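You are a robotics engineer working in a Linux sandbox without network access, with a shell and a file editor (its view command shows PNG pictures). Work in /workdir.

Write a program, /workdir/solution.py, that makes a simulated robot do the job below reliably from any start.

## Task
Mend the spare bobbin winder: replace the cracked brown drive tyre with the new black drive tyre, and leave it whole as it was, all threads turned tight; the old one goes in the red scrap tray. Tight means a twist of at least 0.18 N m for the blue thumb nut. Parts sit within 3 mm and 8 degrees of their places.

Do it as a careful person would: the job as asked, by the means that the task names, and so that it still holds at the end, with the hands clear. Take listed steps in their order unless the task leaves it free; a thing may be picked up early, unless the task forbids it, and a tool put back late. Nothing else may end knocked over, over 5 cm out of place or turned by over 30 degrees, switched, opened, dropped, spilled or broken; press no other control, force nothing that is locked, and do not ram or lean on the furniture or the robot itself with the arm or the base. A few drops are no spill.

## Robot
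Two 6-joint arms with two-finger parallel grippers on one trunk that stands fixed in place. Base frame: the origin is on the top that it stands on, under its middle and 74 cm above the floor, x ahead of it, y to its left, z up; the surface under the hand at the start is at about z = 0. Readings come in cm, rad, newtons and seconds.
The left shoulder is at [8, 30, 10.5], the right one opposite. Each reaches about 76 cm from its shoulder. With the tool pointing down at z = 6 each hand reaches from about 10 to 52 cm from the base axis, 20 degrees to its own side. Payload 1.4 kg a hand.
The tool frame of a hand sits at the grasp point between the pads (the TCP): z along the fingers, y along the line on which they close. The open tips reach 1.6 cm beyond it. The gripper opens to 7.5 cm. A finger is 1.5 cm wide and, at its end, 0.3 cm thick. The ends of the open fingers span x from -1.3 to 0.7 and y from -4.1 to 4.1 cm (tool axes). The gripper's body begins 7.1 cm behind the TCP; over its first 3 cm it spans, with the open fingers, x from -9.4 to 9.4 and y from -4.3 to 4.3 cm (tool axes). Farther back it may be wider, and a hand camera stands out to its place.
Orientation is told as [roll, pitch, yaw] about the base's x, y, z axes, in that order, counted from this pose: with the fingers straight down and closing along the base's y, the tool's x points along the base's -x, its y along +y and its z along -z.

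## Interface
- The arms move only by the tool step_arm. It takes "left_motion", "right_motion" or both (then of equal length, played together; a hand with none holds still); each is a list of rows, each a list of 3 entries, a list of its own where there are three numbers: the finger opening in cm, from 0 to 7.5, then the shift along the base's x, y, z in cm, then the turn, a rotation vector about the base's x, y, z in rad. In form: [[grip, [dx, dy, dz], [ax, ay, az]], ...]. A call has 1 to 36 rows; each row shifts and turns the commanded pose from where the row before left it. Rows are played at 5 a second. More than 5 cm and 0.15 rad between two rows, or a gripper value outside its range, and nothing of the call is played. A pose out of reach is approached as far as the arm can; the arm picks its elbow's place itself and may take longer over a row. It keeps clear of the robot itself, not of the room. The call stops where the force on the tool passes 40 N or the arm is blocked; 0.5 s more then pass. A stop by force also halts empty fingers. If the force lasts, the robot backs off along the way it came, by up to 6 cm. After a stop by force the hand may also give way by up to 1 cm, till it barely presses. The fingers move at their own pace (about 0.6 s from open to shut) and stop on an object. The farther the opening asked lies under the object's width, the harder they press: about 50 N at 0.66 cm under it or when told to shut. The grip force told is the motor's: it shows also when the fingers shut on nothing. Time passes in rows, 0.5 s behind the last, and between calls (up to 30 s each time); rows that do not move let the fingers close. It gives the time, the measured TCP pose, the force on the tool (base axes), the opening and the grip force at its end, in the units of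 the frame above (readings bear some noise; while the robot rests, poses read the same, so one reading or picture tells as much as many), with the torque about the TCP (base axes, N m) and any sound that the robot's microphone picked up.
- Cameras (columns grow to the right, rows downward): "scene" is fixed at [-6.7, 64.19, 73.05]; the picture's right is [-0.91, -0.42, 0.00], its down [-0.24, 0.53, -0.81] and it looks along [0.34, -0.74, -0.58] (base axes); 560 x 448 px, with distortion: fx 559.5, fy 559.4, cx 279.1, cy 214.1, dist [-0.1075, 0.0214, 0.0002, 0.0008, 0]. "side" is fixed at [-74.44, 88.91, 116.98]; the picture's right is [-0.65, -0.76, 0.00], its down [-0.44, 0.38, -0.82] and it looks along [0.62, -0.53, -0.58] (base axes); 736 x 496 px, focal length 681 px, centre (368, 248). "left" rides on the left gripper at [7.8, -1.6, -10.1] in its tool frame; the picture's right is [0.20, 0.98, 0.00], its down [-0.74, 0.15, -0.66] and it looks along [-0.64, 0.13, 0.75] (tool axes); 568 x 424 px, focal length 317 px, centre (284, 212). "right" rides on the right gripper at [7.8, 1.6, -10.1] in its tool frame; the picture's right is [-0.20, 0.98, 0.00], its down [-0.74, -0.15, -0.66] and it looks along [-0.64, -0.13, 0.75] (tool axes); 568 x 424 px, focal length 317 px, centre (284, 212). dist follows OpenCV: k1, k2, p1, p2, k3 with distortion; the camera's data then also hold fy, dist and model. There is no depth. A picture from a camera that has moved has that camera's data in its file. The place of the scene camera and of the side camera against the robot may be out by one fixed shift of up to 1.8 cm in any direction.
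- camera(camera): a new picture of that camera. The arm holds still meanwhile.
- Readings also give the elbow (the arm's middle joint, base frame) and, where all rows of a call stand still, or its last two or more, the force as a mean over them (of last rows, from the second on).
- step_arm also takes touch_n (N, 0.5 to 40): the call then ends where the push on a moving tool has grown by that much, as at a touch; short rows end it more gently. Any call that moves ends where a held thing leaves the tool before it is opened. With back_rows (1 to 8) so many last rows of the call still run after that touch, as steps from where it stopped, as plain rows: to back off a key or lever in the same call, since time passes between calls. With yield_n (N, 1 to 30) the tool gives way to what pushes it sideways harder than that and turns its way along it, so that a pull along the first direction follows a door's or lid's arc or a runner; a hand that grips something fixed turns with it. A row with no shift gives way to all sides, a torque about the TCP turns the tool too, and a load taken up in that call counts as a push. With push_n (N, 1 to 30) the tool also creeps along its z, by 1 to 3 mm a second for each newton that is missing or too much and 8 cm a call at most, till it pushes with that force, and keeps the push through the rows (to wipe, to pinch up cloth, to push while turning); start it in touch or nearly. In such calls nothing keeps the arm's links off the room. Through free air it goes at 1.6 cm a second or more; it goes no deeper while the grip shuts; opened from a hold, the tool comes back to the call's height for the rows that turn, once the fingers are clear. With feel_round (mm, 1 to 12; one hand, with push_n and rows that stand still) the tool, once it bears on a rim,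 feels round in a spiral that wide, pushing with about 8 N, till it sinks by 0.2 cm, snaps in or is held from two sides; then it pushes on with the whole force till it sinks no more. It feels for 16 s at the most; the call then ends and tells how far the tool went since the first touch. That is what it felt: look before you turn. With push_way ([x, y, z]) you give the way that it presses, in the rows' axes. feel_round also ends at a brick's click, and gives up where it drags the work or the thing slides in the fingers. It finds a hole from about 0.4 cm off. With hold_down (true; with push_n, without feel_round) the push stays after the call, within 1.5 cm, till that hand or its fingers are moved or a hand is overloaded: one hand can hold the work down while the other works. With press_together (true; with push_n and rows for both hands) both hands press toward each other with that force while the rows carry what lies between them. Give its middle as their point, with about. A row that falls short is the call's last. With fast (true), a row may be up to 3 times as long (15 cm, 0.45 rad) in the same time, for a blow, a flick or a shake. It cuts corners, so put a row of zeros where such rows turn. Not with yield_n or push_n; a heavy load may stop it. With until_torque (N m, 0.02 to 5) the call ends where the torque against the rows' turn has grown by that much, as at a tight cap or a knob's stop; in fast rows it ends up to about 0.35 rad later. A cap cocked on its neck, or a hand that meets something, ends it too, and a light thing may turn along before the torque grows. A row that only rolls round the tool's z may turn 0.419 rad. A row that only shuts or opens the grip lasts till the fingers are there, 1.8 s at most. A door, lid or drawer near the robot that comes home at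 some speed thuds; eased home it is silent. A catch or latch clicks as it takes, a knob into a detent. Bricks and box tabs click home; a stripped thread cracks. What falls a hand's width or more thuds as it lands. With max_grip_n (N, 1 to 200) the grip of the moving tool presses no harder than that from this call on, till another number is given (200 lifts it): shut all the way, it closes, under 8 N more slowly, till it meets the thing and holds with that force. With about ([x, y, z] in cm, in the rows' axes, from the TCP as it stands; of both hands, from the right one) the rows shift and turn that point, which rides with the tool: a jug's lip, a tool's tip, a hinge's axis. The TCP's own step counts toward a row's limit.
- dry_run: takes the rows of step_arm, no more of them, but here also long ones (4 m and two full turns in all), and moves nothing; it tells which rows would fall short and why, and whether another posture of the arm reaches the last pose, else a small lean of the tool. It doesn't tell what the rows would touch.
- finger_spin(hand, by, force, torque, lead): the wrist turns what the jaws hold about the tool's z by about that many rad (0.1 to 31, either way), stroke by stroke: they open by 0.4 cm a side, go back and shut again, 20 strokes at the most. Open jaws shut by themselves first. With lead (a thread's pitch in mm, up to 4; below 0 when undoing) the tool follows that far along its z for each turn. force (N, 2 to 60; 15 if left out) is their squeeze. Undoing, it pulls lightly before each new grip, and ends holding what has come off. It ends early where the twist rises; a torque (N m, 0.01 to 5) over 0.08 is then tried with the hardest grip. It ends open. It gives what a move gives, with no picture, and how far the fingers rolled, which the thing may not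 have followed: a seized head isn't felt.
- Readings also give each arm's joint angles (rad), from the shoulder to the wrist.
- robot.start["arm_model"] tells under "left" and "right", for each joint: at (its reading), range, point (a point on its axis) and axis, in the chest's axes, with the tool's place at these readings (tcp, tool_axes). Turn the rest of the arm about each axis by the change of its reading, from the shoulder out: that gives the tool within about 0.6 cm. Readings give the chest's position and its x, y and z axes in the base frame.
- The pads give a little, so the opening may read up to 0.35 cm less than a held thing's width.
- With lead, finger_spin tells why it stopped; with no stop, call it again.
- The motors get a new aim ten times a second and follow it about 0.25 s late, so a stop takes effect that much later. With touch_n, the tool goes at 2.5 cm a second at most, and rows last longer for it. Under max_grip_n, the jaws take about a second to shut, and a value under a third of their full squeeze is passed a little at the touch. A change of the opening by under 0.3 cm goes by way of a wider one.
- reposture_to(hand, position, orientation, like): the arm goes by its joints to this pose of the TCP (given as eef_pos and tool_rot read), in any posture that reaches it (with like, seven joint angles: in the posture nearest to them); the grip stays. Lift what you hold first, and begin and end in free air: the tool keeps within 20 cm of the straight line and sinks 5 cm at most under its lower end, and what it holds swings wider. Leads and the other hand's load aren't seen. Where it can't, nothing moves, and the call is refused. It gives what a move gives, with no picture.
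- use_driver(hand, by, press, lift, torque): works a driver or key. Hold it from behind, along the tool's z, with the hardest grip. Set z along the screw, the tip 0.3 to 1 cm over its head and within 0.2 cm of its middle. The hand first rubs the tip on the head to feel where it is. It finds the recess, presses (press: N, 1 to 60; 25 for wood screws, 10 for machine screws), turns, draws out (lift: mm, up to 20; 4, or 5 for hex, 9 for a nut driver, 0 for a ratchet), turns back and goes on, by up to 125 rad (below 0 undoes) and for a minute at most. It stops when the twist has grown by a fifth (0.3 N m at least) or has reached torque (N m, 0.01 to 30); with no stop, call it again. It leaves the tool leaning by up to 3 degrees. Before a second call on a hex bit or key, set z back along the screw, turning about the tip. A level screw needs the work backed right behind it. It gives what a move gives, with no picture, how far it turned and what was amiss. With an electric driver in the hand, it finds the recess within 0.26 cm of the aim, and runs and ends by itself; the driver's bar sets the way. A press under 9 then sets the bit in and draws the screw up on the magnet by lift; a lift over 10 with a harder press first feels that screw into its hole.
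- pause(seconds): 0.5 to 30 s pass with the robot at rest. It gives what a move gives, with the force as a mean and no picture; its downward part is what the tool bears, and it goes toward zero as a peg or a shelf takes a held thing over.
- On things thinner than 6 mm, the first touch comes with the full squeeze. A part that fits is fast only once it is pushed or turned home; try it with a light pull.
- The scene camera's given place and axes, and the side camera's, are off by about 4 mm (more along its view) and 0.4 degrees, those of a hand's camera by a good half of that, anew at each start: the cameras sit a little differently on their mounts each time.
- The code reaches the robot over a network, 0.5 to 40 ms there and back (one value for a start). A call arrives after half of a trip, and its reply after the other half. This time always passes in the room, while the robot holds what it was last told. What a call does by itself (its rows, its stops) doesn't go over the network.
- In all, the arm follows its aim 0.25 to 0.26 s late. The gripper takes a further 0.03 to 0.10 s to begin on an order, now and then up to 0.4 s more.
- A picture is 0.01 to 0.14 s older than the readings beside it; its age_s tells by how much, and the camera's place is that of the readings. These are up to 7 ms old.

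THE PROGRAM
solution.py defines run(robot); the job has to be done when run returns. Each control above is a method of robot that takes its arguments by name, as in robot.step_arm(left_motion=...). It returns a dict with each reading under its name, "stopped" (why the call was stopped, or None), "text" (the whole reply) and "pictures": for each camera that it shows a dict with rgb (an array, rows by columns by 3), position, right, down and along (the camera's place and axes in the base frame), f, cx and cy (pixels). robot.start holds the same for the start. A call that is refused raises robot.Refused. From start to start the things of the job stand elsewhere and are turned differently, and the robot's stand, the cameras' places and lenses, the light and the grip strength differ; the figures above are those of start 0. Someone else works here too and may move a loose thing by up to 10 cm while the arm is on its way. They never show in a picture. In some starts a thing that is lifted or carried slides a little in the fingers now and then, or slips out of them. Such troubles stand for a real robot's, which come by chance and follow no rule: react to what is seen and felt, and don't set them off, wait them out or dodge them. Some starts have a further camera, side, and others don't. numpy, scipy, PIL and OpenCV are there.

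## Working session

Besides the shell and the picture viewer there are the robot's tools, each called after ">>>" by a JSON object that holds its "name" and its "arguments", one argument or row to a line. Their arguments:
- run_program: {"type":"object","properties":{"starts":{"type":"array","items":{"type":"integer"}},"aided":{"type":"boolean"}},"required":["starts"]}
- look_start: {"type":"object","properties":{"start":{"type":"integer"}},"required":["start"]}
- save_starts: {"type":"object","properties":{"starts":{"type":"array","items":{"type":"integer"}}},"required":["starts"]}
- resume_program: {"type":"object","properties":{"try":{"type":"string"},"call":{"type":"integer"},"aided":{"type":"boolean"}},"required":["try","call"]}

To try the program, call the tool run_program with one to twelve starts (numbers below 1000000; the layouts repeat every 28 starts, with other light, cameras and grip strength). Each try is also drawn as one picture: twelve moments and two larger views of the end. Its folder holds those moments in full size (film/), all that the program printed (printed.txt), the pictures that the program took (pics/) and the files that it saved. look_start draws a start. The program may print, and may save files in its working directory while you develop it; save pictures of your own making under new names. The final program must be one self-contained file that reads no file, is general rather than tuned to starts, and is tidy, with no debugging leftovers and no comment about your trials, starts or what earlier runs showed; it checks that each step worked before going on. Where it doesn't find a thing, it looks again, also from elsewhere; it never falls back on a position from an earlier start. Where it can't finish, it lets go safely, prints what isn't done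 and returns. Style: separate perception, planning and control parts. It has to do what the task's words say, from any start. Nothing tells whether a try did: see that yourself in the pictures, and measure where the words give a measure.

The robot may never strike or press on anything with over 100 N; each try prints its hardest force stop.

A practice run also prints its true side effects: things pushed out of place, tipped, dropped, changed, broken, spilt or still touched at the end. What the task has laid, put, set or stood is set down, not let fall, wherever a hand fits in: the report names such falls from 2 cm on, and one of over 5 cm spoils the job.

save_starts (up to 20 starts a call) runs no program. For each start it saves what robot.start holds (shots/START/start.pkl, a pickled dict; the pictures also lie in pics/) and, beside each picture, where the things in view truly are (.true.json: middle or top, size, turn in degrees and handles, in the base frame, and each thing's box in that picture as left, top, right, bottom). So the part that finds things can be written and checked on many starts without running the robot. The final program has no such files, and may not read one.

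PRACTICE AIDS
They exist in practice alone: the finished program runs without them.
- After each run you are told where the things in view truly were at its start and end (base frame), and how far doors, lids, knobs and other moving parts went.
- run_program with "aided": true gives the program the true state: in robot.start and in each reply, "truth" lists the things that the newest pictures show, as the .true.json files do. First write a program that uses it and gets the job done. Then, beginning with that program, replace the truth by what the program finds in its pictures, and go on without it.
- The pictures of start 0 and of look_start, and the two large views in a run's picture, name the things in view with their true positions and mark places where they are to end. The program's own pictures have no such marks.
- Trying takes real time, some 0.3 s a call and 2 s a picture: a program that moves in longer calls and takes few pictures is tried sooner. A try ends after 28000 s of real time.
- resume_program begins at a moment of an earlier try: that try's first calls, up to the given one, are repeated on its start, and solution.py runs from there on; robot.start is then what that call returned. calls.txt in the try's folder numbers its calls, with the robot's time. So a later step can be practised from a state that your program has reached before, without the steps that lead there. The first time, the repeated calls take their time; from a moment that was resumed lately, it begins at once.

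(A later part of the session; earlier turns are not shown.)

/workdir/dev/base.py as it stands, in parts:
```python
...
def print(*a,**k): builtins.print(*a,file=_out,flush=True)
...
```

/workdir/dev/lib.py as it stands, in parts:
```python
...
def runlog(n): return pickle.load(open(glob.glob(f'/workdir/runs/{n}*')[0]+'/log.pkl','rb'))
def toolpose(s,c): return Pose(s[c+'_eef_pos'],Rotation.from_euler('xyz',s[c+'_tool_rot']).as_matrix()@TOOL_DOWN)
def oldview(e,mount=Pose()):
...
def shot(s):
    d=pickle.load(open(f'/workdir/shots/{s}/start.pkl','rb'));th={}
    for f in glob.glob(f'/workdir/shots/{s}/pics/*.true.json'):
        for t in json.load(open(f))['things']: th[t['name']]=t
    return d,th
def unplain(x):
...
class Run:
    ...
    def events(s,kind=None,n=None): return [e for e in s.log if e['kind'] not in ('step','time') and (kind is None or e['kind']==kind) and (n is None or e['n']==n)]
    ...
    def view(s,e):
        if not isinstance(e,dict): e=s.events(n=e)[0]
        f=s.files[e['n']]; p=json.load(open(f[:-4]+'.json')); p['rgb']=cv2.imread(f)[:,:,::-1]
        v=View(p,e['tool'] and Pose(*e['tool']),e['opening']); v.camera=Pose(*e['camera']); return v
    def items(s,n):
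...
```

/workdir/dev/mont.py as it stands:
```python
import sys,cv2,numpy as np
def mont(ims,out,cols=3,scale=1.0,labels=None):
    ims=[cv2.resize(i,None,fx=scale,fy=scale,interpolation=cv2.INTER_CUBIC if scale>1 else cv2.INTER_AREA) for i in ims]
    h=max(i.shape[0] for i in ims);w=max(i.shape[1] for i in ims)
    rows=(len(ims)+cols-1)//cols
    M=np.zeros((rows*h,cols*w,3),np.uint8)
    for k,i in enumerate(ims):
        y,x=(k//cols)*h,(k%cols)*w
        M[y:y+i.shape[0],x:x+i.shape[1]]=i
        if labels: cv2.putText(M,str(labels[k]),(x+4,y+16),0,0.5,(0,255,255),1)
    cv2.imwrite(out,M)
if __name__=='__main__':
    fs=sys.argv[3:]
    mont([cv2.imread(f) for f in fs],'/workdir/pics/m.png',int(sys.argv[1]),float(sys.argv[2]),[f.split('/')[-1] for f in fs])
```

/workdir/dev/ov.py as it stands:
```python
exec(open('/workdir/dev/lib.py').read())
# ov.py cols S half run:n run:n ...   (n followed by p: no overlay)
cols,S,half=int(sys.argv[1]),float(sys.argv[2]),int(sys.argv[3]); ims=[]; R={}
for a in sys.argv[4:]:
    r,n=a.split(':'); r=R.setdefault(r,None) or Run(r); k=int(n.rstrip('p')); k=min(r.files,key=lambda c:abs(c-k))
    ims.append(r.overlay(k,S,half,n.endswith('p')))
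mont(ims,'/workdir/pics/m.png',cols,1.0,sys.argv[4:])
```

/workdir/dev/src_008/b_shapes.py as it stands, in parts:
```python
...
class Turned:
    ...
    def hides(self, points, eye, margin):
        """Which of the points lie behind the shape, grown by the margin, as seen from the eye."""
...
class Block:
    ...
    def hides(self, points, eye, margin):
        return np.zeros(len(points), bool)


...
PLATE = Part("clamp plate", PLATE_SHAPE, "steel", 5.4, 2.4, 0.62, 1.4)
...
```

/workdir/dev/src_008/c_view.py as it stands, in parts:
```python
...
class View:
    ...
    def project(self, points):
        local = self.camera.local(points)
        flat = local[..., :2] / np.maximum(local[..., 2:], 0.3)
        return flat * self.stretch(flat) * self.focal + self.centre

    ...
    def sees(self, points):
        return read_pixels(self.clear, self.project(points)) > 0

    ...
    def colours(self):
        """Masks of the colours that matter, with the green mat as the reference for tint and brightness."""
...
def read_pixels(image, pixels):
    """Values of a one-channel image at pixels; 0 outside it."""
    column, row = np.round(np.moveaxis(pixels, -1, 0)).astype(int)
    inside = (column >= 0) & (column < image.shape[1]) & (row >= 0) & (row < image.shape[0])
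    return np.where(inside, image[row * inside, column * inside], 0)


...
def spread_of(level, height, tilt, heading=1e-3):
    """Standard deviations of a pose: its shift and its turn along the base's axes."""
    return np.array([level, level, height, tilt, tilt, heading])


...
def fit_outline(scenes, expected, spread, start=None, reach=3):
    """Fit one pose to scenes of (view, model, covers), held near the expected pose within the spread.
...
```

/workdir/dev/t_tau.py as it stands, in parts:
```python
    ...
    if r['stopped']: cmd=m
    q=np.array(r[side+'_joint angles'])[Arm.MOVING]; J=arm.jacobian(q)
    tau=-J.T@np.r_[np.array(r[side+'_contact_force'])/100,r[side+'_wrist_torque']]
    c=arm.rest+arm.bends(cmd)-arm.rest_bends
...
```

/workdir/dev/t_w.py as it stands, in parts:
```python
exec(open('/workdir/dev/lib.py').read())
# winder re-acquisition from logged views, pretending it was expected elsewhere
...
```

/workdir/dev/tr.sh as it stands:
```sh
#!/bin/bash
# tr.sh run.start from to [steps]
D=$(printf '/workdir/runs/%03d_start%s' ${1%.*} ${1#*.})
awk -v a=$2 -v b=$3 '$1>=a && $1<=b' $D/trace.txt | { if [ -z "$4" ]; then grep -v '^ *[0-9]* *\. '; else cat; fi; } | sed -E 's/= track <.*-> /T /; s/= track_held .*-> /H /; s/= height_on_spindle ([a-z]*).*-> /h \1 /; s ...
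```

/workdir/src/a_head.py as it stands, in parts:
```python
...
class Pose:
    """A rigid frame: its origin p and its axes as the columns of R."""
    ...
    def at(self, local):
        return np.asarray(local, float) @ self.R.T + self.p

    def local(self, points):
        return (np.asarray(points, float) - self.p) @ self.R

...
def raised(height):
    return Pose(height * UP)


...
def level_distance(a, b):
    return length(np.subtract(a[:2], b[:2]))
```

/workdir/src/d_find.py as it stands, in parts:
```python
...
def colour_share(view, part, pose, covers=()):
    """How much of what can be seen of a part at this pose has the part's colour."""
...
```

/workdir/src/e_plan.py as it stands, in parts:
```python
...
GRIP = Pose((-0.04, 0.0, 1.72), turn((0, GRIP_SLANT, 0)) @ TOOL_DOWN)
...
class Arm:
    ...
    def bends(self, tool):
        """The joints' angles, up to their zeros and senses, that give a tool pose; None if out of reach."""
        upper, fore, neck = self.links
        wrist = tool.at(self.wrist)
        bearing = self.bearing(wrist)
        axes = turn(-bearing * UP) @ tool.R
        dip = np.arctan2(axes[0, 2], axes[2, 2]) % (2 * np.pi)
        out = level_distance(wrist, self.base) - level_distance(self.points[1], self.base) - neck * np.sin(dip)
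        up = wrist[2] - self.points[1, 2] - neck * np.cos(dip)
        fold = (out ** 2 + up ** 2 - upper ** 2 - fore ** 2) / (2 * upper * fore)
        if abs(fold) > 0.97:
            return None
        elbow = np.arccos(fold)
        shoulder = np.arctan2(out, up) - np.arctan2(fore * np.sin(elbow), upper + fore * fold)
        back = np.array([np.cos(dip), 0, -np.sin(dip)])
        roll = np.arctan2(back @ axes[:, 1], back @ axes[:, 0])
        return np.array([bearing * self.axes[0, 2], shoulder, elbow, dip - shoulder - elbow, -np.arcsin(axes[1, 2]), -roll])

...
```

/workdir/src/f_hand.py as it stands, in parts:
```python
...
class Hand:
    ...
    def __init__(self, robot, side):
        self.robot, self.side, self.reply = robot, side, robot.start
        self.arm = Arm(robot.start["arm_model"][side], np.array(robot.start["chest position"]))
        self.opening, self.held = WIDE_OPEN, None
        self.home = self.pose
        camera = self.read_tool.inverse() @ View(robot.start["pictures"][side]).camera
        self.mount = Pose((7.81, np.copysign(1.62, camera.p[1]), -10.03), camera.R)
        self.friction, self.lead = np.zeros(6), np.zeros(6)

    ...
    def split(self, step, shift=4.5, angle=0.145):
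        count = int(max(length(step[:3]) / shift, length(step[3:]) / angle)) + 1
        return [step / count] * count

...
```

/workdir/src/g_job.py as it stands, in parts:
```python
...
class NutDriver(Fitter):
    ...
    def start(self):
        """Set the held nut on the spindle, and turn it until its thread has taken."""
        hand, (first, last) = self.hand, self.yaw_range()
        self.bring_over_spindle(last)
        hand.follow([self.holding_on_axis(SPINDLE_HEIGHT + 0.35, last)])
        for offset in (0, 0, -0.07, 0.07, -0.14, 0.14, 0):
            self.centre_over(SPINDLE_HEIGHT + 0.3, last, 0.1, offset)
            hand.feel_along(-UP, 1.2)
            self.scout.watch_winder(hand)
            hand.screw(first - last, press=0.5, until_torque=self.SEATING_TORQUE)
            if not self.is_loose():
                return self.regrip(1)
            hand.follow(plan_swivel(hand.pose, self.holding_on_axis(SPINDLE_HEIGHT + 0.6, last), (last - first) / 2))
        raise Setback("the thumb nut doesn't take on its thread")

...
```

```bash
cd /workdir && dev/tr.sh 10.28 203 217 s | cut -c1-150; echo; dev/tr.sh 10.34 360 362; echo; dev/tr.sh 10.42 151 157 s| cut -c1-150; echo; dev/tr.sh 10.42 386 399;  echo; dev/tr.sh 10.45 190 200
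```

```text
 203 . R 3r g6.6 d[.17,.01,5.18] r[.00,-.01,.00] -> [39.18,-27.18,7.87] [.00,-.22,.08] F[0, 0, -2] T[.01,-.01,.02] w6.59/0 
 204 = spot_part brown 1.56 -> ((1.00,[39.60,-27.30,1.56]))
 204 = acquire_part brown [39.57,-27.29,1.56] 6.00 -> <39.53,-27.35,1.56 y.00 a.009,.013>
 204 = lies_in_tray <39.53,-27.35,1.56 y.00 a.009,.013> -> True
 204 < attempt True
 204 > attempt fit the new black tyre black
 204 > fit black
 204 > get_hold black R
 204 > fetch black R
 204 = plan_picking black -> (1.28,<16.92,.88,1.58 y3.03 a-.395,.053>)
 204 = plan_picking black -> (.77,<16.92,.88,1.58 y-3.01 a-.395,.053>)
 204 > pick_up R black
 204 > hover_over R black
 204 = plan_picking black -> (1.28,<16.92,.88,1.58 y3.03 a-.395,.053>)
 204 > travel R <15.14,1.12,5.71 y3.03 a-.395,.053>
 205 . R 27r g7.5 d[-24.51,28.42,-1.40] r[-.67,-.34,2.87] -> [14.92,1.23,7.71] [-.01,.18,3.03] F[0, 1, 1] T[.02,.03,-.02] w7.49/0 
 206 = spot_part black 1.58 -> ((.79,[17.10,3.00,1.58]))
 206 = acquire_part black [16.92,.88,1.58] 12.00 -> <17.05,3.18,1.30 y-.07 a-.381,.001>
 206 = plan_picking black -> (1.18,<17.05,3.18,1.30 y3.05 a-.381,.001>)
 206 > travel R <15.34,3.18,5.46 y3.05 a-.381,.001>
 207 . R 4r g7.5 d[.29,1.87,-.54] r[.04,.03,.02] -> [15.11,3.20,7.26] [-.05,.17,3.05] F[0, 0, 1] T[-.04,-.01,-.02] w7.49/0 
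 208 = spot_part black 1.30 -> ((.83,[17.10,3.00,1.30]))
 208 = acquire_part black [17.05,3.18,1.30] 12.00 -> <17.23,3.14,1.36 y-.00 a-.387,-.004>
 208 = plan_picking black -> (1.25,<17.23,3.14,1.36 y3.04 a-.387,-.004>)
 208 < hover_over <17.23,3.14,1.36 y3.04 a-.387,-.004>
 209 . R 2r g7.5 d[1.44,-.12,-2.53] r[.01,-.02,-.00] -> [16.34,3.09,4.58] [-.06,.17,3.05] F[0, 0, 0] T[-.04,.04,-.02] w7.49/0 
 210 T <17.23,3.13,1.30 y-.00 a-.380,-.003>q.74n254
 211 . R 1r g7.5 d[.47,-.03,-1.18] r[.00,-.00,.00] -> [16.71,3.00,3.31] [-.05,.18,3.05] F[0, 0, 1] T[-.02,-.01,-.02] w7.49/0 
 211 > feel_along R [.39,.00,-.92] 1.20
 212 . R 1r g7.5 d[.07,-.14,-.56] r[-.01,.00,.00] -> [16.80,2.87,2.63] [-.04,.18,3.05] F[-1, 0, 0] T[.00,.03,-.04] w7.49/0 
 213 . R 1r g7.5 d[.14,.00,-.32] r[.00,.00,.00] -> [16.94,2.94,2.40] [-.05,.18,3.05] F[-1, 0, 2] T[.00,.01,.02] w7.49/0 
 214 . R 1r g7.5 d[.14,.00,-.32] r[.00,.00,.00] -> [17.00,2.94,2.25] [-.05,.18,3.05] F[-3, 0, 3] T[-.16,.07,-.15] w7.49/0 
 215 . R 1r g7.5 d[.14,.00,-.32] r[.00,.00,.00] -> [17.01,2.93,2.23] [-.05,.18,3.05] F[-3, -1, 8] T[-.31,.11,-.10] w7.49/0 
 215 < feel_along True
 216 . R 1r g7.5 d[-.46,.17,.76] r[.01,.00,.00] -> [16.96,2.95,2.29] [-.05,.18,3.05] F[-1, 1, 3] T[-.11,.06,-.05] w7.49/0 
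 217 T <17.15,3.14,1.31 y-.00 a-.372,-.001>q.71n250
 217 ! SETBACK in pick_up: the fingers didn't get round the new black tyre
 217 > recover black
 217 > find_winder 
 217 > sight_winder R [33.77,-5.67,1.20]
 217 > look_at [33.77,-5.67,7.20] 7.00 R
 217 > travel R <33.47,-5.94,14.20 y.72>

 360 TRUE W[36.7,-7.9,5.6]y-70.0t0 new[36.0,-5.8,6.0]y96.0t0 pl[36.0,-5.8,7.3]y-74.0t0 co[36.0,-5.8,8.6]y-76.0t0 nut[36.0,-5.8,10.6]y46.0t0
 361 > measure nut
 362 T <36.18,-6.46,1.20 y-1.21 a.013,-.004>q.69n517
 362 h nut (8.63,.00)
 362 ! SETBACK in measure: the blue thumb nut isn't on the spindle
 362 > recover nut
 362 > find_winder 
 362 > sight_winder R [36.32,-6.50,1.20]
 362 > look_at [36.32,-6.50,7.20] 7.00 R
 362 > travel R <36.01,-6.75,14.20 y.66>

 151 T <23.88,5.28,1.21 y-1.06 a.000,.003>q.84n516
 152 . L 1r g3.8 d[.28,.18,-1.13] r[.01,-.01,-.01] -> [23.57,5.72,9.18] [-.01,-.23,-.95] F[1, -2, 1] T[-.05,.01,-.02] w4.26/2 
 153 T <23.88,5.33,1.20 y-1.06 a-.000,-.003>q.84n465
 153 > take_hold plate
 153 > close_on L plate <23.88,5.31,6.60 y-1.06> 30.00
 154 . L 1r g.0 d[.00,.00,.00] r[.00,.00,.00] {'max_grip_n': 30.0} -> [23.55,5.76,9.00] [-.01,-.23,-.95] F[1, 0, 2] T[.05,-.02,.01] w2.31/27 
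 154 > draw_off 
 154 > feel_along L [.00,.00,1.00] 3.70 .60
 155 . L 1r g.0 d[.10,-.14,1.11] r[-.02,-.01,.00] -> [23.55,5.81,9.16] [-.01,-.23,-.95] F[0, -2, -1] T[.03,.00,.05] w2.31/26 
 155 TRUE pl[23.6,5.7,7.4]y-59.0t0
 156 . L 1r g.0 d[.00,.00,.60] r[.00,.00,.00] -> [23.55,5.81,9.58] [-.01,-.23,-.95] F[0, 1, -2] T[-.01,.04,.01] w2.31/26 
 156 TRUE pl[23.6,5.7,7.8]y-59.0t0
 156 < feel_along True
 156 ! SETBACK in draw_off: the clamp plate sticks on the spindle
 156 > recover plate
 156 > leave_on_spindle 
 157 . L 1r g.0 d[-.29,-.03,-.95] r[.00,.01,-.01] -> [23.48,5.68,9.43] [-.02,-.24,-.95] F[0, 0, 0] T[.03,-.01,-.02] w2.31/26 
 157 TRUE new[11.6,5.7,1.6]y112.0t23 pl[23.6,5.6,7.7]y-59.0t0

 386 TRUE nut[35.2,9.6,2.0]y-169.0t1
 387 TRUE nut[35.7,9.3,2.0]y-170.0t0
 387 = spot_part nut 1.16 -> ((.95,[35.10,9.60,1.16]))
 387 = acquire_part nut [33.87,10.18,1.16] 12.00 -> <35.22,9.53,1.22 y.00 a.014,-.006>
 387 = plan_picking nut -> (3.70,<35.23,9.53,1.32 y-.61>)
 387 < hover_over <35.23,9.53,1.32 y-.61>
 388 TRUE nut[39.5,7.4,2.0]y-172.0t0
 389 T <38.04,7.90,1.06 y.00 a.020,-.017>q.37n126
 389 > lose nut
 389 ! SETBACK in pick_up: the blue thumb nut isn't where it was
 389 > recover nut
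 389 > find_winder 
 389 > sight_winder L [23.82,5.30,1.20]
 389 > look_at [23.82,5.30,7.20] 7.00 L
 389 > travel L <23.59,5.62,14.20 y-.95>
 391 > spindle_feet [23.82,5.30,1.20] 6.00
 391 = spot_winder -> ([26.29,.81,1.20],[24.11,4.59,1.20])
 391 < spindle_feet ([26.29,.81,1.20],[24.11,4.59,1.20])
 391 = acquire_winder [26.29,.81,1.20] -> <25.98,1.45,1.18 y2.07 a-.041,.001>q.41n539 [1.0s]
 391 = acquire_winder [24.11,4.59,1.20] -> <23.82,5.28,1.18 y-1.07 a.001,.002>q.78n552 [.8s]
 391 = acquire_winder [23.82,5.30,1.20] -> <23.82,5.28,1.18 y-1.07 a.001,.002>q.78n552 [.8s]
 391 < sight_winder True
 391 > hover -.95
 391 > travel L <23.83,5.31,12.70 y-.95>
 392 > measure nut
 393 T <23.95,5.36,1.22 y-1.06 a-.002,-.000>q.78n546
 393 h nut (8.84,.00)
 393 ! SETBACK in measure: the blue thumb nut isn't on the spindle
 393 > do_up nut
 393 > get_hold nut L
 393 > fetch nut L
 393 > find_part nut
 393 > look_at [35.22,9.53,1.20] 13.00
 393 > travel L <31.95,11.82,14.20 y-.61>
 395 > likely_places nut
 395 = spot_part nut 4.35 -> ()
 395 = spot_part nut 1.20 -> ((.98,[39.30,7.20,1.20]))
 395 < likely_places ([39.30,7.20,1.20])
 395 > look_at [39.30,7.20,1.20] 9.00
 395 > travel L <37.98,8.10,10.20 y-.60>
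 397 = spot_part nut 1.20 -> ((.96,[39.90,7.20,1.20]))
 397 = acquire_part nut [39.30,7.20,1.20] 5.00 -> <39.57,7.39,1.35 y.00 a-.008,.002>
 397 = plan_picking nut -> (1.57,<39.57,7.39,1.45 y1.29 a-.055,-.191>)
 397 = plan_picking nut -> (3.70,<39.57,7.39,1.45 y-.59>)
 397 > pick_up L nut
 397 > hover_over L nut
 397 = plan_picking nut -> (3.70,<39.57,7.39,1.45 y-.59>)
 397 > travel L <39.57,7.39,5.95 y-.59>
 399 = spot_part nut 1.35 -> ((.95,[39.60,7.50,1.35]))
 399 = acquire_part nut [39.57,7.39,1.35] 12.00 -> <39.64,7.38,1.22 y.00 a.006,-.004>
 399 = plan_picking nut -> (3.70,<39.64,7.38,1.32 y-.59>)
 399 < hover_over <39.64,7.38,1.32 y-.59>

 190 < feel_along True
 192 TRUE old[23.2,-13.0,1.8]y-63.0t0
 193 > fetch brown R
 193 = plan_picking brown -> (3.52,<22.76,-13.77,1.30 y1.37>)
 193 = plan_picking brown -> (3.70,<22.76,-13.77,1.30 y-1.21>)
 193 > sight_winder R [27.69,1.49,1.20]
 193 > look_at [27.69,1.49,7.20] 7.00 R
 193 > travel R <27.46,1.16,14.20 y.97>
 196 > spindle_feet [27.69,1.49,1.20] 6.00
 196 = spot_winder -> ([32.14,.26,1.20],[29.06,3.34,1.20])
 196 < spindle_feet ([32.14,.26,1.20],[29.06,3.34,1.20])
 196 = acquire_winder [32.14,.26,1.20] -> <31.59,.07,1.62 y2.39 a-.039,-.007>q.59n426 [.6s]
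 196 = acquire_winder [29.06,3.34,1.20] -> <28.40,3.05,1.53 y-.75 a-.036,-.012>q.83n428 [.6s]
 196 = acquire_winder [27.69,1.49,1.20] -> <28.40,3.05,1.53 y-.75 a-.036,-.012>q.83n428 [.6s]
 196 < sight_winder True
 196 > pick_up R brown
 196 > hover_over R brown
 196 = plan_picking brown -> (3.52,<22.76,-13.77,1.30 y1.37>)
 196 > travel R <22.76,-13.77,5.80 y1.37>
 197 TRUE old[23.1,-13.3,1.8]y-63.0t0
 198 TRUE old[23.1,-13.4,1.8]y-63.0t0
 198 = spot_part brown 1.30 -> ((.97,[23.40,-13.80,1.30]))
 198 = acquire_part brown [22.76,-13.77,1.30] 12.00 -> <23.36,-13.61,1.18 y-.00 a.001,-.002>
 198 = plan_picking brown -> (3.52,<23.36,-13.61,1.18 y1.36>)
 198 < hover_over <23.36,-13.61,1.18 y1.36>
 199 TRUE old[21.7,-17.0,1.8]y-63.0t0
 200 T <23.70,-13.65,.81 y-.00 a.013,.020>q.19n254
 200 > lose brown
 200 ! SETBACK in pick_up: the cracked brown tyre isn't where it was
 200 > recover brown
 200 > find_winder 
 200 > sight_winder L [27.69,1.49,1.20]
 200 > look_at [27.69,1.49,7.20] 7.00 L
 200 > travel L <27.45,1.80,14.20 y-.92>
```

```bash
cd /workdir && python dev/ov.py 3 0.9 300 10.28:217 10.34:362 10.42:389 10.45:200 10.45:258 10.42:151
```

```text
(no output)
```

View /workdir/pics/m.png

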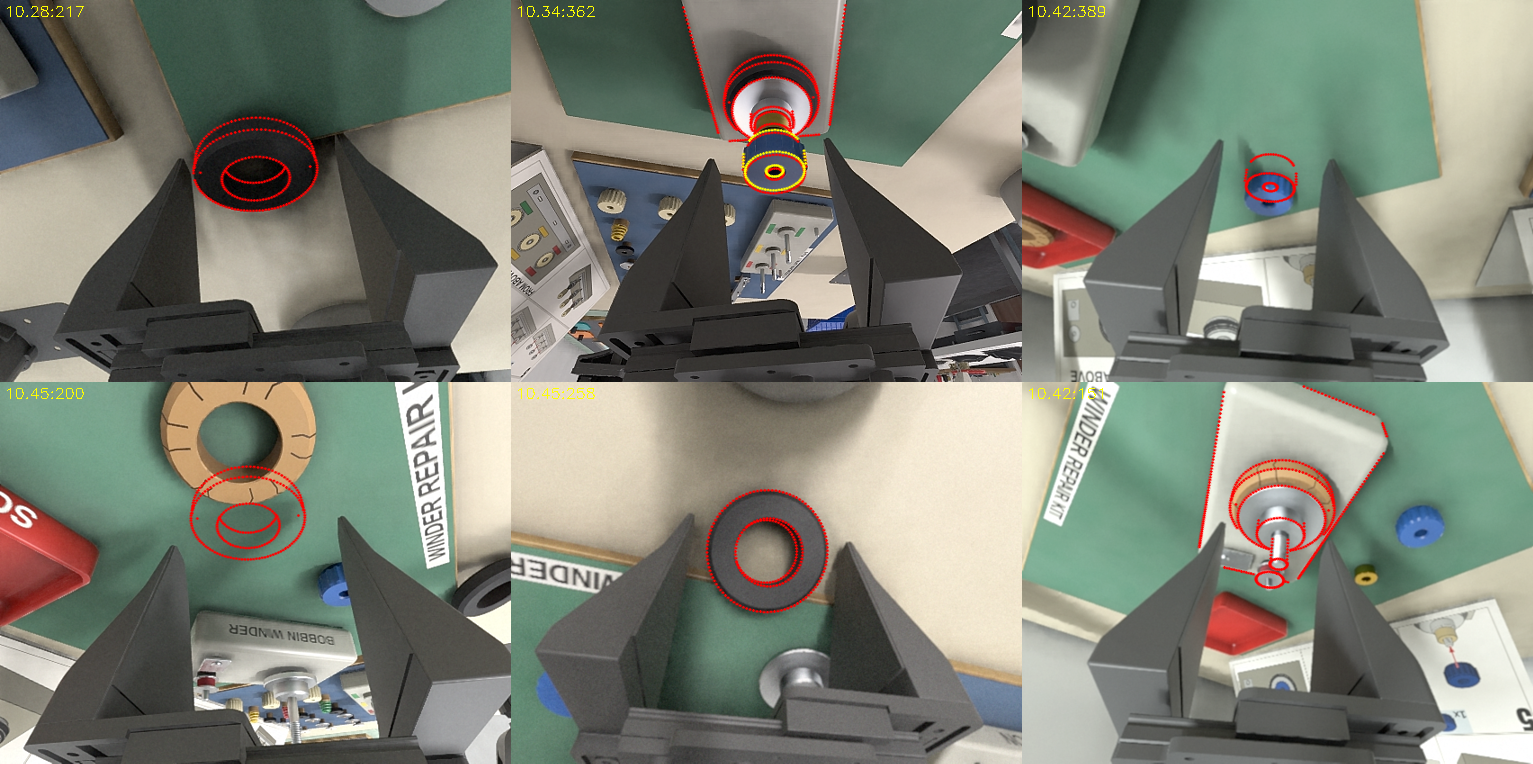

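```bash
cd /workdir && python - <<'E'
exec(open('/workdir/dev/lib.py').read())
for d in sorted(glob.glob('runs/010*')):
    R=Run('10.'+d.split('start')[1]); st=[e for e in R.log if e['kind']=='step']
    for i,e in enumerate(st):
        t=e['reply']['text']
        if 'out of reach' in t or (e['reply']['stopped'] and 'torque' not in e['reply']['stopped']):
            s=e['side']; print(d[-2:],e['n'],[l[:330] for l in t.split('\n') if 'reach' in l or 'stopped' in l],e['reply'][s+'_joint angles'],'before',st[i-1]['reply'][s+'_joint angles'],e['reply'][s+'_eef_pos'],e['reply'][s+'_tool_rot'])
    tw=[(e['opts'].get('until_torque') and ('S' if e['reply']['stopped'] else 'r') or '')+'%.2f'%e['reply'][e['side']+'_wrist_torque'][2] for e in st if e['rows'][0][0]==0 and (e['opts'].get('until_torque') or -0.3<sum(r[2][2] for r in e['rows'])<-0.15 and len(e['rows'])==6)]
    print(d[-2:],' '.join(tw).replace('0.','.'))
    snd=set(l for e in st for l in e['reply']['text'].split('\n') if any(k in l for k in('sound','thud','heard','click','crack')))
    if snd: print(snd)
d,_=shot(0); print(d['arm_model']['left']['range'])
E
```

```text
28 
30 r.04 r.08 r.05 r.06 r.08 r.09 r.03 r.06 r.05 r.05 r.09 S-.03 .16 .20 .25 .28 .35
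34 r.06 r.05 r.03 r.10
42 r.06 r.06 r.07 r.04 r.07 r.10 r.07 r.05 r.07 r.06 S-.09 .23 .22 .31 .40
44 r.05 r.04 r.04 r.05 r.04 r.07 r.07 r.05 r.05 r.03 r.05 S-.09 .14 .17 .17 .26 .29 .37
45 313 ['left hand out of reach, approached as far as the arm can: row 2 (row 2: the arm would meet the other arm; short by 0.7 cm and 0.0 rad)'] [1.501, 0.815, 0.0, 1.227, 1.127, 2.192, -1.491] before [1.504, 0.801, 0.0, 1.19, 1.182, 2.185, -1.489] [22.38, -13.86, 4.48] [0.023, 0.623, -2.993]
45 315 ['left hand out of reach, approached as far as the arm can: row 1 (row 1: the arm would meet the other arm; short by 1.1 cm and 0.017 rad)'] [1.499, 0.815, 0.0, 1.227, 1.127, 2.194, -1.491] before [1.499, 0.815, 0.0, 1.227, 1.127, 2.192, -1.491] [22.39, -13.84, 4.46] [0.023, 0.623, -2.993]
45 316 ['left hand out of reach, approached as far as the arm can: row 1 (row 1: the arm would meet the other arm; short by 0.3 cm and 0.0 rad)'] [1.499, 0.815, 0.0, 1.227, 1.127, 2.194, -1.491] before [1.499, 0.815, 0.0, 1.227, 1.127, 2.194, -1.491] [22.39, -13.84, 4.46] [0.021, 0.623, -2.993]
45 r.08 r.01 r.05 r.06 r.07 r.00 r.02 r.08 r.05 r.05 S-.07 .22 .20 .37 .39
46 35 ['left hand out of reach, approached as far as the arm can: row 1 (row 1: joint 4 at its end (1 is at the shoulder); short by 0.5 cm and 0.035 rad)'] [0.644, 0.51, 0.0, 1.084, 1.515, 1.319, -1.717] before [0.644, 0.506, 0.0, 1.093, 1.515, 1.319, -1.716] [38.82, 5.52, 14.39] [0.07, -0.244, -2.374]
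46 
48 r.04 r.07 r.07 r.07 r.04 r.05 r.01 r.05 r.05 r.03 S-.07 .20 .20 .29 .37
50 r.10 r.04 r.06 r.02 r.06 r.08 r.05 r.05 r.04 r.01 r.03 r.04 S-.10 .18 .20 .26 .30 .30
51 r.03 r.05 r.09 r.06 r.04 r.07 r.03 r.04 r.07 r.06 r.05 r.05 S-.08 .19 .24 .28 .39
53 
55 207 ["left hand out of reach, approached as far as the arm can: row 20 (row 20: the arm would meet the robot's body; short by 0.1 cm and 0.052 rad)"] [1.545, 0.23, 0.0, 1.756, 0.867, 2.004, 0.541] before [1.471, 0.23, 0.0, 1.77, 1.009, 1.628, -1.614] [11.83, -5.76, 8.26] [0.225, -0.468, -0.995]
55 210 ["left hand out of reach, approached as far as the arm can: row 2 (row 2: the arm would meet the robot's body; short by 0.7 cm and 0.087 rad)"] [1.546, 0.232, 0.0, 1.74, 0.88, 2.009, 0.557] before [1.545, 0.23, 0.0, 1.756, 0.867, 2.004, 0.541] [11.84, -5.91, 8.58] [0.22, -0.473, -0.979]
55 213 ["left hand out of reach, approached as far as the arm can: row 2 (row 2: the arm would meet the robot's body; short by 0.3 cm and 0.105 rad)"] [1.546, 0.232, 0.0, 1.74, 0.881, 2.009, 0.557] before [1.546, 0.232, 0.0, 1.74, 0.881, 2.009, 0.557] [11.84, -5.93, 8.6] [0.22, -0.475, -0.979]
55 216 ["left hand out of reach, approached as far as the arm can: row 2 (row 2: the arm would meet the robot's body; short by 0.3 cm and 0.105 rad)"] [1.546, 0.232, 0.0, 1.74, 0.881, 2.009, 0.557] before [1.546, 0.232, 0.0, 1.74, 0.881, 2.009, 0.557] [11.83, -5.94, 8.62] [0.22, -0.475, -0.979]
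55 219 ["left hand out of reach, approached as far as the arm can: row 1 (row 1: the arm would meet the robot's body; short by 1.0 cm and 0.122 rad)"] [1.546, 0.232, 0.0, 1.74, 0.881, 2.009, 0.557] before [1.546, 0.232, 0.0, 1.74, 0.881, 2.009, 0.557] [11.83, -5.96, 8.63] [0.22, -0.475, -0.977]
55 225 ["left hand out of reach, approached as far as the arm can: row 8 (row 8: the arm would meet the robot's body; short by 0.1 cm and 0.122 rad)"] [1.583, 0.288, 0.0, 1.691, 0.969, 2.101, 1.162] before [1.58, 0.328, 0.0, 1.625, 1.194, 2.103, 1.901] [10.46, -7.31, 7.96] [0.023, -0.562, -0.375]
55 230 ["left hand out of reach, approached as far as the arm can: row 7 (row 7: the arm would meet the robot's body; short by 0.1 cm and 0.122 rad)"] [1.585, 0.279, 0.0, 1.686, 1.058, 2.096, 1.278] before [1.588, 0.311, 0.0, 1.649, 1.22, 2.107, 1.871] [10.18, -5.88, 8.1] [0.035, -0.536, -0.285]
55 r.07 r.01 r.01 r.06 r.02 r.06 r.04 r.05 r.01 r.06 S-.12 .16 .23 .35 .33
[[-2.58309, 3.01942], [-1.53589, 2.05949], [0.0, 0.0], [0.03491, 3.05433], [-1.53589, 1.53589], [0.03491, 3.10669], [-2.05949, 2.05949]]
```

```bash
cd /workdir && cat > dev/t_feel.py <<'E'
exec(open('/workdir/dev/lib.py').read())
import re
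for d in sorted(glob.glob('runs/'+sys.argv[1]+'*')):
    R=Run(sys.argv[1]+'.'+d.split('start')[1]); st={e['n']:e for e in R.log if e['kind']=='step'}; L=open(d+'/trace.txt').read().split('\n'); ctx=''
    for i,l in enumerate(L):
        m=re.search(r'> (pick_up|set_down|draw_off|put_on|start)\b',l)
        if m: ctx=m.group(1)
        m=re.match(r' *(\d+) +> feel_along (\w) \[(.*)\]',l)
        if m:
            n=int(m.group(1)); way=np.array(eval(m.group(3))); side={'L':'left','R':'right'}[m.group(2)]
            end=next(x for x in L[i+1:] if '< feel_along' in x or 'SETBACK' in x); n1=int(end.split()[0])
            prev=st[max(k for k in st if k<=n and st[k]['side']==side)]
            seq=[prev]+[st[k] for k in range(n+1,n1+1) if k in st]
            P=np.array([(toolpose(e['reply'],side)@GRIP).p@way for e in seq]); F=[-np.array(e['reply'][side+'_contact_force'])@way for e in seq]
            print(d[-2:],ctx[:4],f'{F[0]:.0f}',' '.join(f'{100*p:.0f}/{f:.0f}' for p,f in zip(np.diff(P),F[1:])),end.split()[-1][0])
E
python dev/t_feel.py 010 > /tmp/feel.txt; grep -c . /tmp/feel.txt; grep "^42\|^46\|^34" /tmp/feel.txt; grep -v draw /tmp/feel.txt | grep F$
```

```text
190
34 draw 2  F
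34 set_ 0 54/0 34/1 15/5 1/6 T
34 draw 0 54/0 72/2 60/2 67/1 F
34 set_ 0 38/-0 24/0 41/0 3/5 T
34 draw -2 45/2 65/2 62/2 51/3 77/2 71/0 F
34 set_ -0 56/1 32/-1 22/3 3/7 T
34 draw -0 48/2 58/1 54/2 54/0 61/2 68/2 67/1 64/1 76/-0 F
34 set_ 0 49/0 34/1 27/1 2/6 T
34 pick 0 37/3 1/6 T
34 put_ -1 41/1 27/0 31/1 32/2 0/5 T
34 pick -0 46/0 14/2 3/6 T
34 put_ -0 25/-0 28/-1 48/-0 35/-1 33/0 35/-0 33/0 40/0 30/0 36/0 9/2 3/3 T
34 pick 0 41/3 2/6 T
34 put_ 0 33/1 41/1 38/0 36/1 38/0 31/0 4/3 5/4 T
34 pick 1 38/5 1/6 0/11 T
34 star -0 31/0 2/3 3/4 T
42 draw 0  F
42 set_ 0 52/0 19/1 37/3 2/4 2/7 T
42 draw 0 53/2 70/1 67/1 67/1 F
42 set_ 0 23/1 24/0 40/0 35/0 20/2 2/5 T
42 draw -2 16/1 42/2 T
42 draw -2 37/1 70/1 52/2 47/2 45/2 68/1 67/2 F
42 set_ -1 39/-0 31/-0 19/4 1/7 T
42 draw -1 51/1 48/2 59/1 60/1 61/0 56/1 61/2 62/1 61/1 F
42 set_ 0 24/1 30/0 34/1 27/0 4/5 T
42 pick -1 12/5 3/7 T
42 set_ -0 46/0 36/-0 36/1 15/2 3/4 T
42 pick 1 45/4 6/6 6/6 T
42 set_ 1 21/0 18/2 5/1 T
42 pick 1 27/1 42/4 -0/6 T
42 put_ -2 27/1 21/0 12/3 65/0 15/6 1/8 T
42 pick 1 51/1 3/4 2/7 T
42 put_ 0 44/0 36/-0 35/-1 30/-0 31/0 37/0 40/1 29/0 27/-1 23/-1 20/1 3/6 T
42 pick 0 34/5 -0/7 4/8 T
42 put_ 1 25/1 35/1 21/1 43/0 26/0 33/1 28/0 12/2 4/7 T
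42 pick 1 33/1 26/1 20/2 1/5 T
42 star -0 24/4 2/6 2/9 T
46 draw 1  F
46 set_ 0 58/2 5/6 T
46 draw -0 57/2 84/2 71/1 61/2 F
46 set_ 1 40/0 43/1 4/3 1/6 T
46 draw -0 47/2 61/1 69/2 73/2 65/3 70/2 F
46 set_ -0 58/2 3/4 4/5 T
46 draw -0 43/2 62/2 64/2 53/1 70/1 58/2 56/1 88/0 F
46 set_ 0 60/0 5/5 T
28 pick 1 43/1 22/1 39/1 28/4 F
```

```bash
cd /workdir && cat > dev/t_col.py <<'E'
exec(open('/workdir/dev/lib.py').read())
from collections import defaultdict
def feats(v):
    red, green, blue = cv2.split(np.log(cv2.GaussianBlur(v.rgb.astype(np.float32), (0, 0), 1.0) + 6))
    warm, cold, bright = red - green, blue - green, (red + green + blue) / 3 - 4.45
    mat = (warm < -0.22) & (cold < -0.05)
    if mat.sum() > 1500:
        warm = warm - np.clip(np.median(warm[mat]) + 0.35, -0.08, 0.08); cold = cold - np.clip(np.median(cold[mat]) + 0.18, -0.1, 0.1); bright = bright - np.median(bright[mat])
    return warm,cold,bright
out=defaultdict(list)
for d in sorted(sum([glob.glob('runs/'+a+'*') for a in sys.argv[1:]],[])):
    R=Run(d[5:8]+'.'+d.split('start')[1])
    for e in R.events('height_on_spindle')+R.events('acquire_part'):
        a,r=unplain(e['args']),unplain(e['result']); part=a[0]
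        if r is None: continue
        pose=a[1]@raised(r[0]) if e['kind'][0]=='h' else r
        key={'blue':'nut','brass':'co','steel':'pl','brown':'old','black':'new'}[part.colour]
        if level_distance(e['truth'][key][0],pose.p)>2: continue
        v=R.view(e); F=feats(v)
        ang=np.linspace(0,2*np.pi,40,endpoint=False); rad,bot,top=max(part.shape.drums); row=[]
        for rr,z in ((0.8*rad,top if part is PLATE else part.shape.height),(rad,(bot+top)/2)):
            P=np.c_[rr*np.cos(ang),rr*np.sin(ang),np.full(40,z)]; ok=v.sees(pose.at(P))&~part.shape.hides(P,pose.local(v.camera.p),-0.02)
            px=v.project(pose.at(P[ok])); row+= [read_pixels(v.colours[part.colour],px).mean()]+[np.median(read_pixels(f,px)) for f in F] if ok.sum() else [np.nan]*4
        out[part.colour,e['kind'][0]].append([colour_share(v,part,pose)]+row+[fit_outline([(v,[(part.shape,Pose())],())],pose,spread_of(.02,.02,.01),reach=1).quality,int(d.split('start')[1]),e['n']])
for k,x in out.items():
    x=np.array(x); print(k,len(x)); print(np.nanpercentile(x[:,:-2],[0,5,50,95,100],axis=0)); 
E
python dev/t_col.py 010
python - <<'E'
exec(open('/workdir/dev/lib.py').read())
D=pickle.load(open(glob.glob('runs/009*/dry.pkl')[0],'rb'))
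print([(s,p.round(0).tolist()) for s,p,R,m,r in D if 'other arm' in r['text'] and m>0])
print(sorted([(round(p[1]*(1 if s=='left' else -1)),round(p[0])) for s,p,R,m,r in D if 'every row' in r['text'] and m>0])[:20])
print(D[0][4].keys()); print([r['text'] for s,p,R,m,r in D if 'every row' in r['text']][0]);print([r['text'] for s,p,R,m,r in D if 'every row' not in r['text']][0])
E
```

```text
('blue', 'h') 258
[[ 0.3   0.   -0.57  0.25 -0.58  0.48 -0.56  0.37 -0.58  0.69]
 [ 0.7   0.42 -0.47  0.38 -0.51  0.55 -0.5   0.42 -0.5   0.74]
 [ 1.    1.   -0.37  0.51 -0.34  0.7  -0.42  0.49 -0.33  0.8 ]
 [ 1.    1.   -0.2   0.56 -0.04  0.9  -0.34  0.53 -0.13  0.85]
 [ 1.    1.   -0.1   0.6   0.15  0.95 -0.28  0.56  0.02  0.87]]
('black', 'a') 41
[[ 0.65  0.57 -0.01  0.01 -0.64  0.78 -0.13 -0.09 -1.22  0.75]
 [ 1.    0.97 -0.    0.01 -0.63  0.79 -0.11 -0.08 -1.21  0.75]
 [ 1.    1.    0.01  0.02 -0.35  0.9  -0.01 -0.05 -0.94  0.81]
 [ 1.    1.    0.01  0.02 -0.2   1.    0.03 -0.03 -0.71  0.89]
 [ 1.    1.    0.02  0.02 -0.16  1.    0.05 -0.02 -0.62  0.9 ]]
('brown', 'a') 15
[[ 1.    1.    0.26 -0.42  0.13  0.5   0.21 -0.41 -0.96  0.86]
 [ 1.    1.    0.27 -0.42  0.13  0.62  0.22 -0.41 -0.75  0.87]
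 [ 1.    1.    0.28 -0.41  0.23  0.89  0.42 -0.38 -0.46  0.93]
 [ 1.    1.    0.3  -0.38  0.41  0.96  0.54 -0.36 -0.06  0.95]
 [ 1.    1.    0.31 -0.37  0.54  1.    0.59 -0.36 -0.04  0.96]]
('black', 'h') 8
[[ 0.93  0.9   0.    0.02 -0.68  0.89 -0.   -0.02 -0.83  0.66]
 [ 0.93  0.9   0.    0.02 -0.64  0.89  0.   -0.02 -0.8   0.66]
 [ 0.93  0.93  0.01  0.02 -0.56  0.94  0.01 -0.02 -0.66  0.68]
 [ 0.94  0.94  0.01  0.02 -0.54  1.    0.02 -0.   -0.59  0.73]
 [ 0.95  0.95  0.01  0.02 -0.54  1.    0.02 -0.   -0.59  0.74]]
('steel', 'h') 9
[[ 1.    1.   -0.02 -0.    0.27  0.   -0.01 -0.15 -0.53  0.67]
 [ 1.    1.   -0.02  0.    0.28  0.4  -0.01 -0.09 -0.51  0.68]
 [ 1.    1.   -0.01  0.01  0.35  1.   -0.    0.   -0.23  0.7 ]
 [ 1.    1.   -0.01  0.01  0.45  1.    0.09  0.01  0.08  0.79]
 [ 1.    1.   -0.    0.01  0.46  1.    0.16  0.01  0.08  0.81]]
('brass', 'h') 8
[[ 0.5   0.68  0.24 -1.02 -0.26  0.41  0.16 -0.6  -0.07  0.66]
 [ 0.55  0.68  0.24 -1.   -0.25  0.42  0.16 -0.6  -0.07  0.66]
 [ 0.7   0.71  0.25 -0.93 -0.19  0.48  0.19 -0.58 -0.03  0.73]
 [ 0.75  0.78  0.26 -0.85 -0.17  0.49  0.2  -0.54  0.11  0.75]
 [ 0.78  0.78  0.26 -0.84 -0.16  0.5   0.2  -0.52  0.11  0.75]]
('steel', 'a') 9
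[[ 1.    1.   -0.01  0.    0.16  0.05 -0.19 -0.11 -0.26  0.84]
 [ 1.    1.   -0.01  0.    0.16  0.07 -0.18 -0.1  -0.25  0.84]
 [ 1.    1.   -0.01  0.    0.35  0.19 -0.15 -0.08 -0.05  0.88]
 [ 1.    1.   -0.    0.01  0.53  0.33 -0.12 -0.06  0.02  0.92]
 [ 1.    1.    0.    0.01  0.56  0.35 -0.11 -0.06  0.02  0.92]]
('brass', 'a') 10
[[ 0.9   0.97  0.23 -1.08 -0.31  0.   -0.16 -0.91 -0.85  0.8 ]
 [ 0.91  0.97  0.24 -1.08 -0.3   0.   -0.16 -0.9  -0.85  0.82]
 [ 0.93  1.    0.25 -1.05 -0.08  0.05 -0.13 -0.84 -0.78  0.91]
 [ 1.    1.    0.26 -1.01 -0.03  0.24 -0.12 -0.78 -0.72  0.94]
 [ 1.    1.    0.26 -1.01 -0.03  0.29 -0.11 -0.77 -0.7   0.94]]
('blue', 'a') 11
[[ 1.    1.   -0.57  0.46 -0.06  0.35 -0.64  0.31 -0.94  0.72]
 [ 1.    1.   -0.57  0.5  -0.06  0.38 -0.64  0.33 -0.7   0.73]
 [ 1.    1.   -0.53  0.56 -0.    0.8  -0.59  0.5  -0.37  0.76]
 [ 1.    1.   -0.4   0.59  0.19  0.85 -0.45  0.54 -0.28  0.89]
 [ 1.    1.   -0.3   0.59  0.33  0.85 -0.43  0.54 -0.23  0.9 ]]
[]
[(-16, 13), (-13, 13), (-12, 33), (-11, 10), (-11, 24), (-10, 48), (-9, 7), (-9, 7), (-9, 8), (-9, 10), (-9, 10), (-9, 11), (-9, 12), (-9, 12), (-9, 14), (-9, 15), (-9, 16), (-9, 17), (-9, 25), (-8, 8)]
dict_keys(['stopped', 'text', 'every row is in reach', 'truth', 'pictures'])
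every row is in reach
left hand would fall short: row 1 (row 1: joint 6 at its end (1 is at the shoulder); short by 19.4 cm and 1.501 rad; another posture of the arm reaches the last pose)
```

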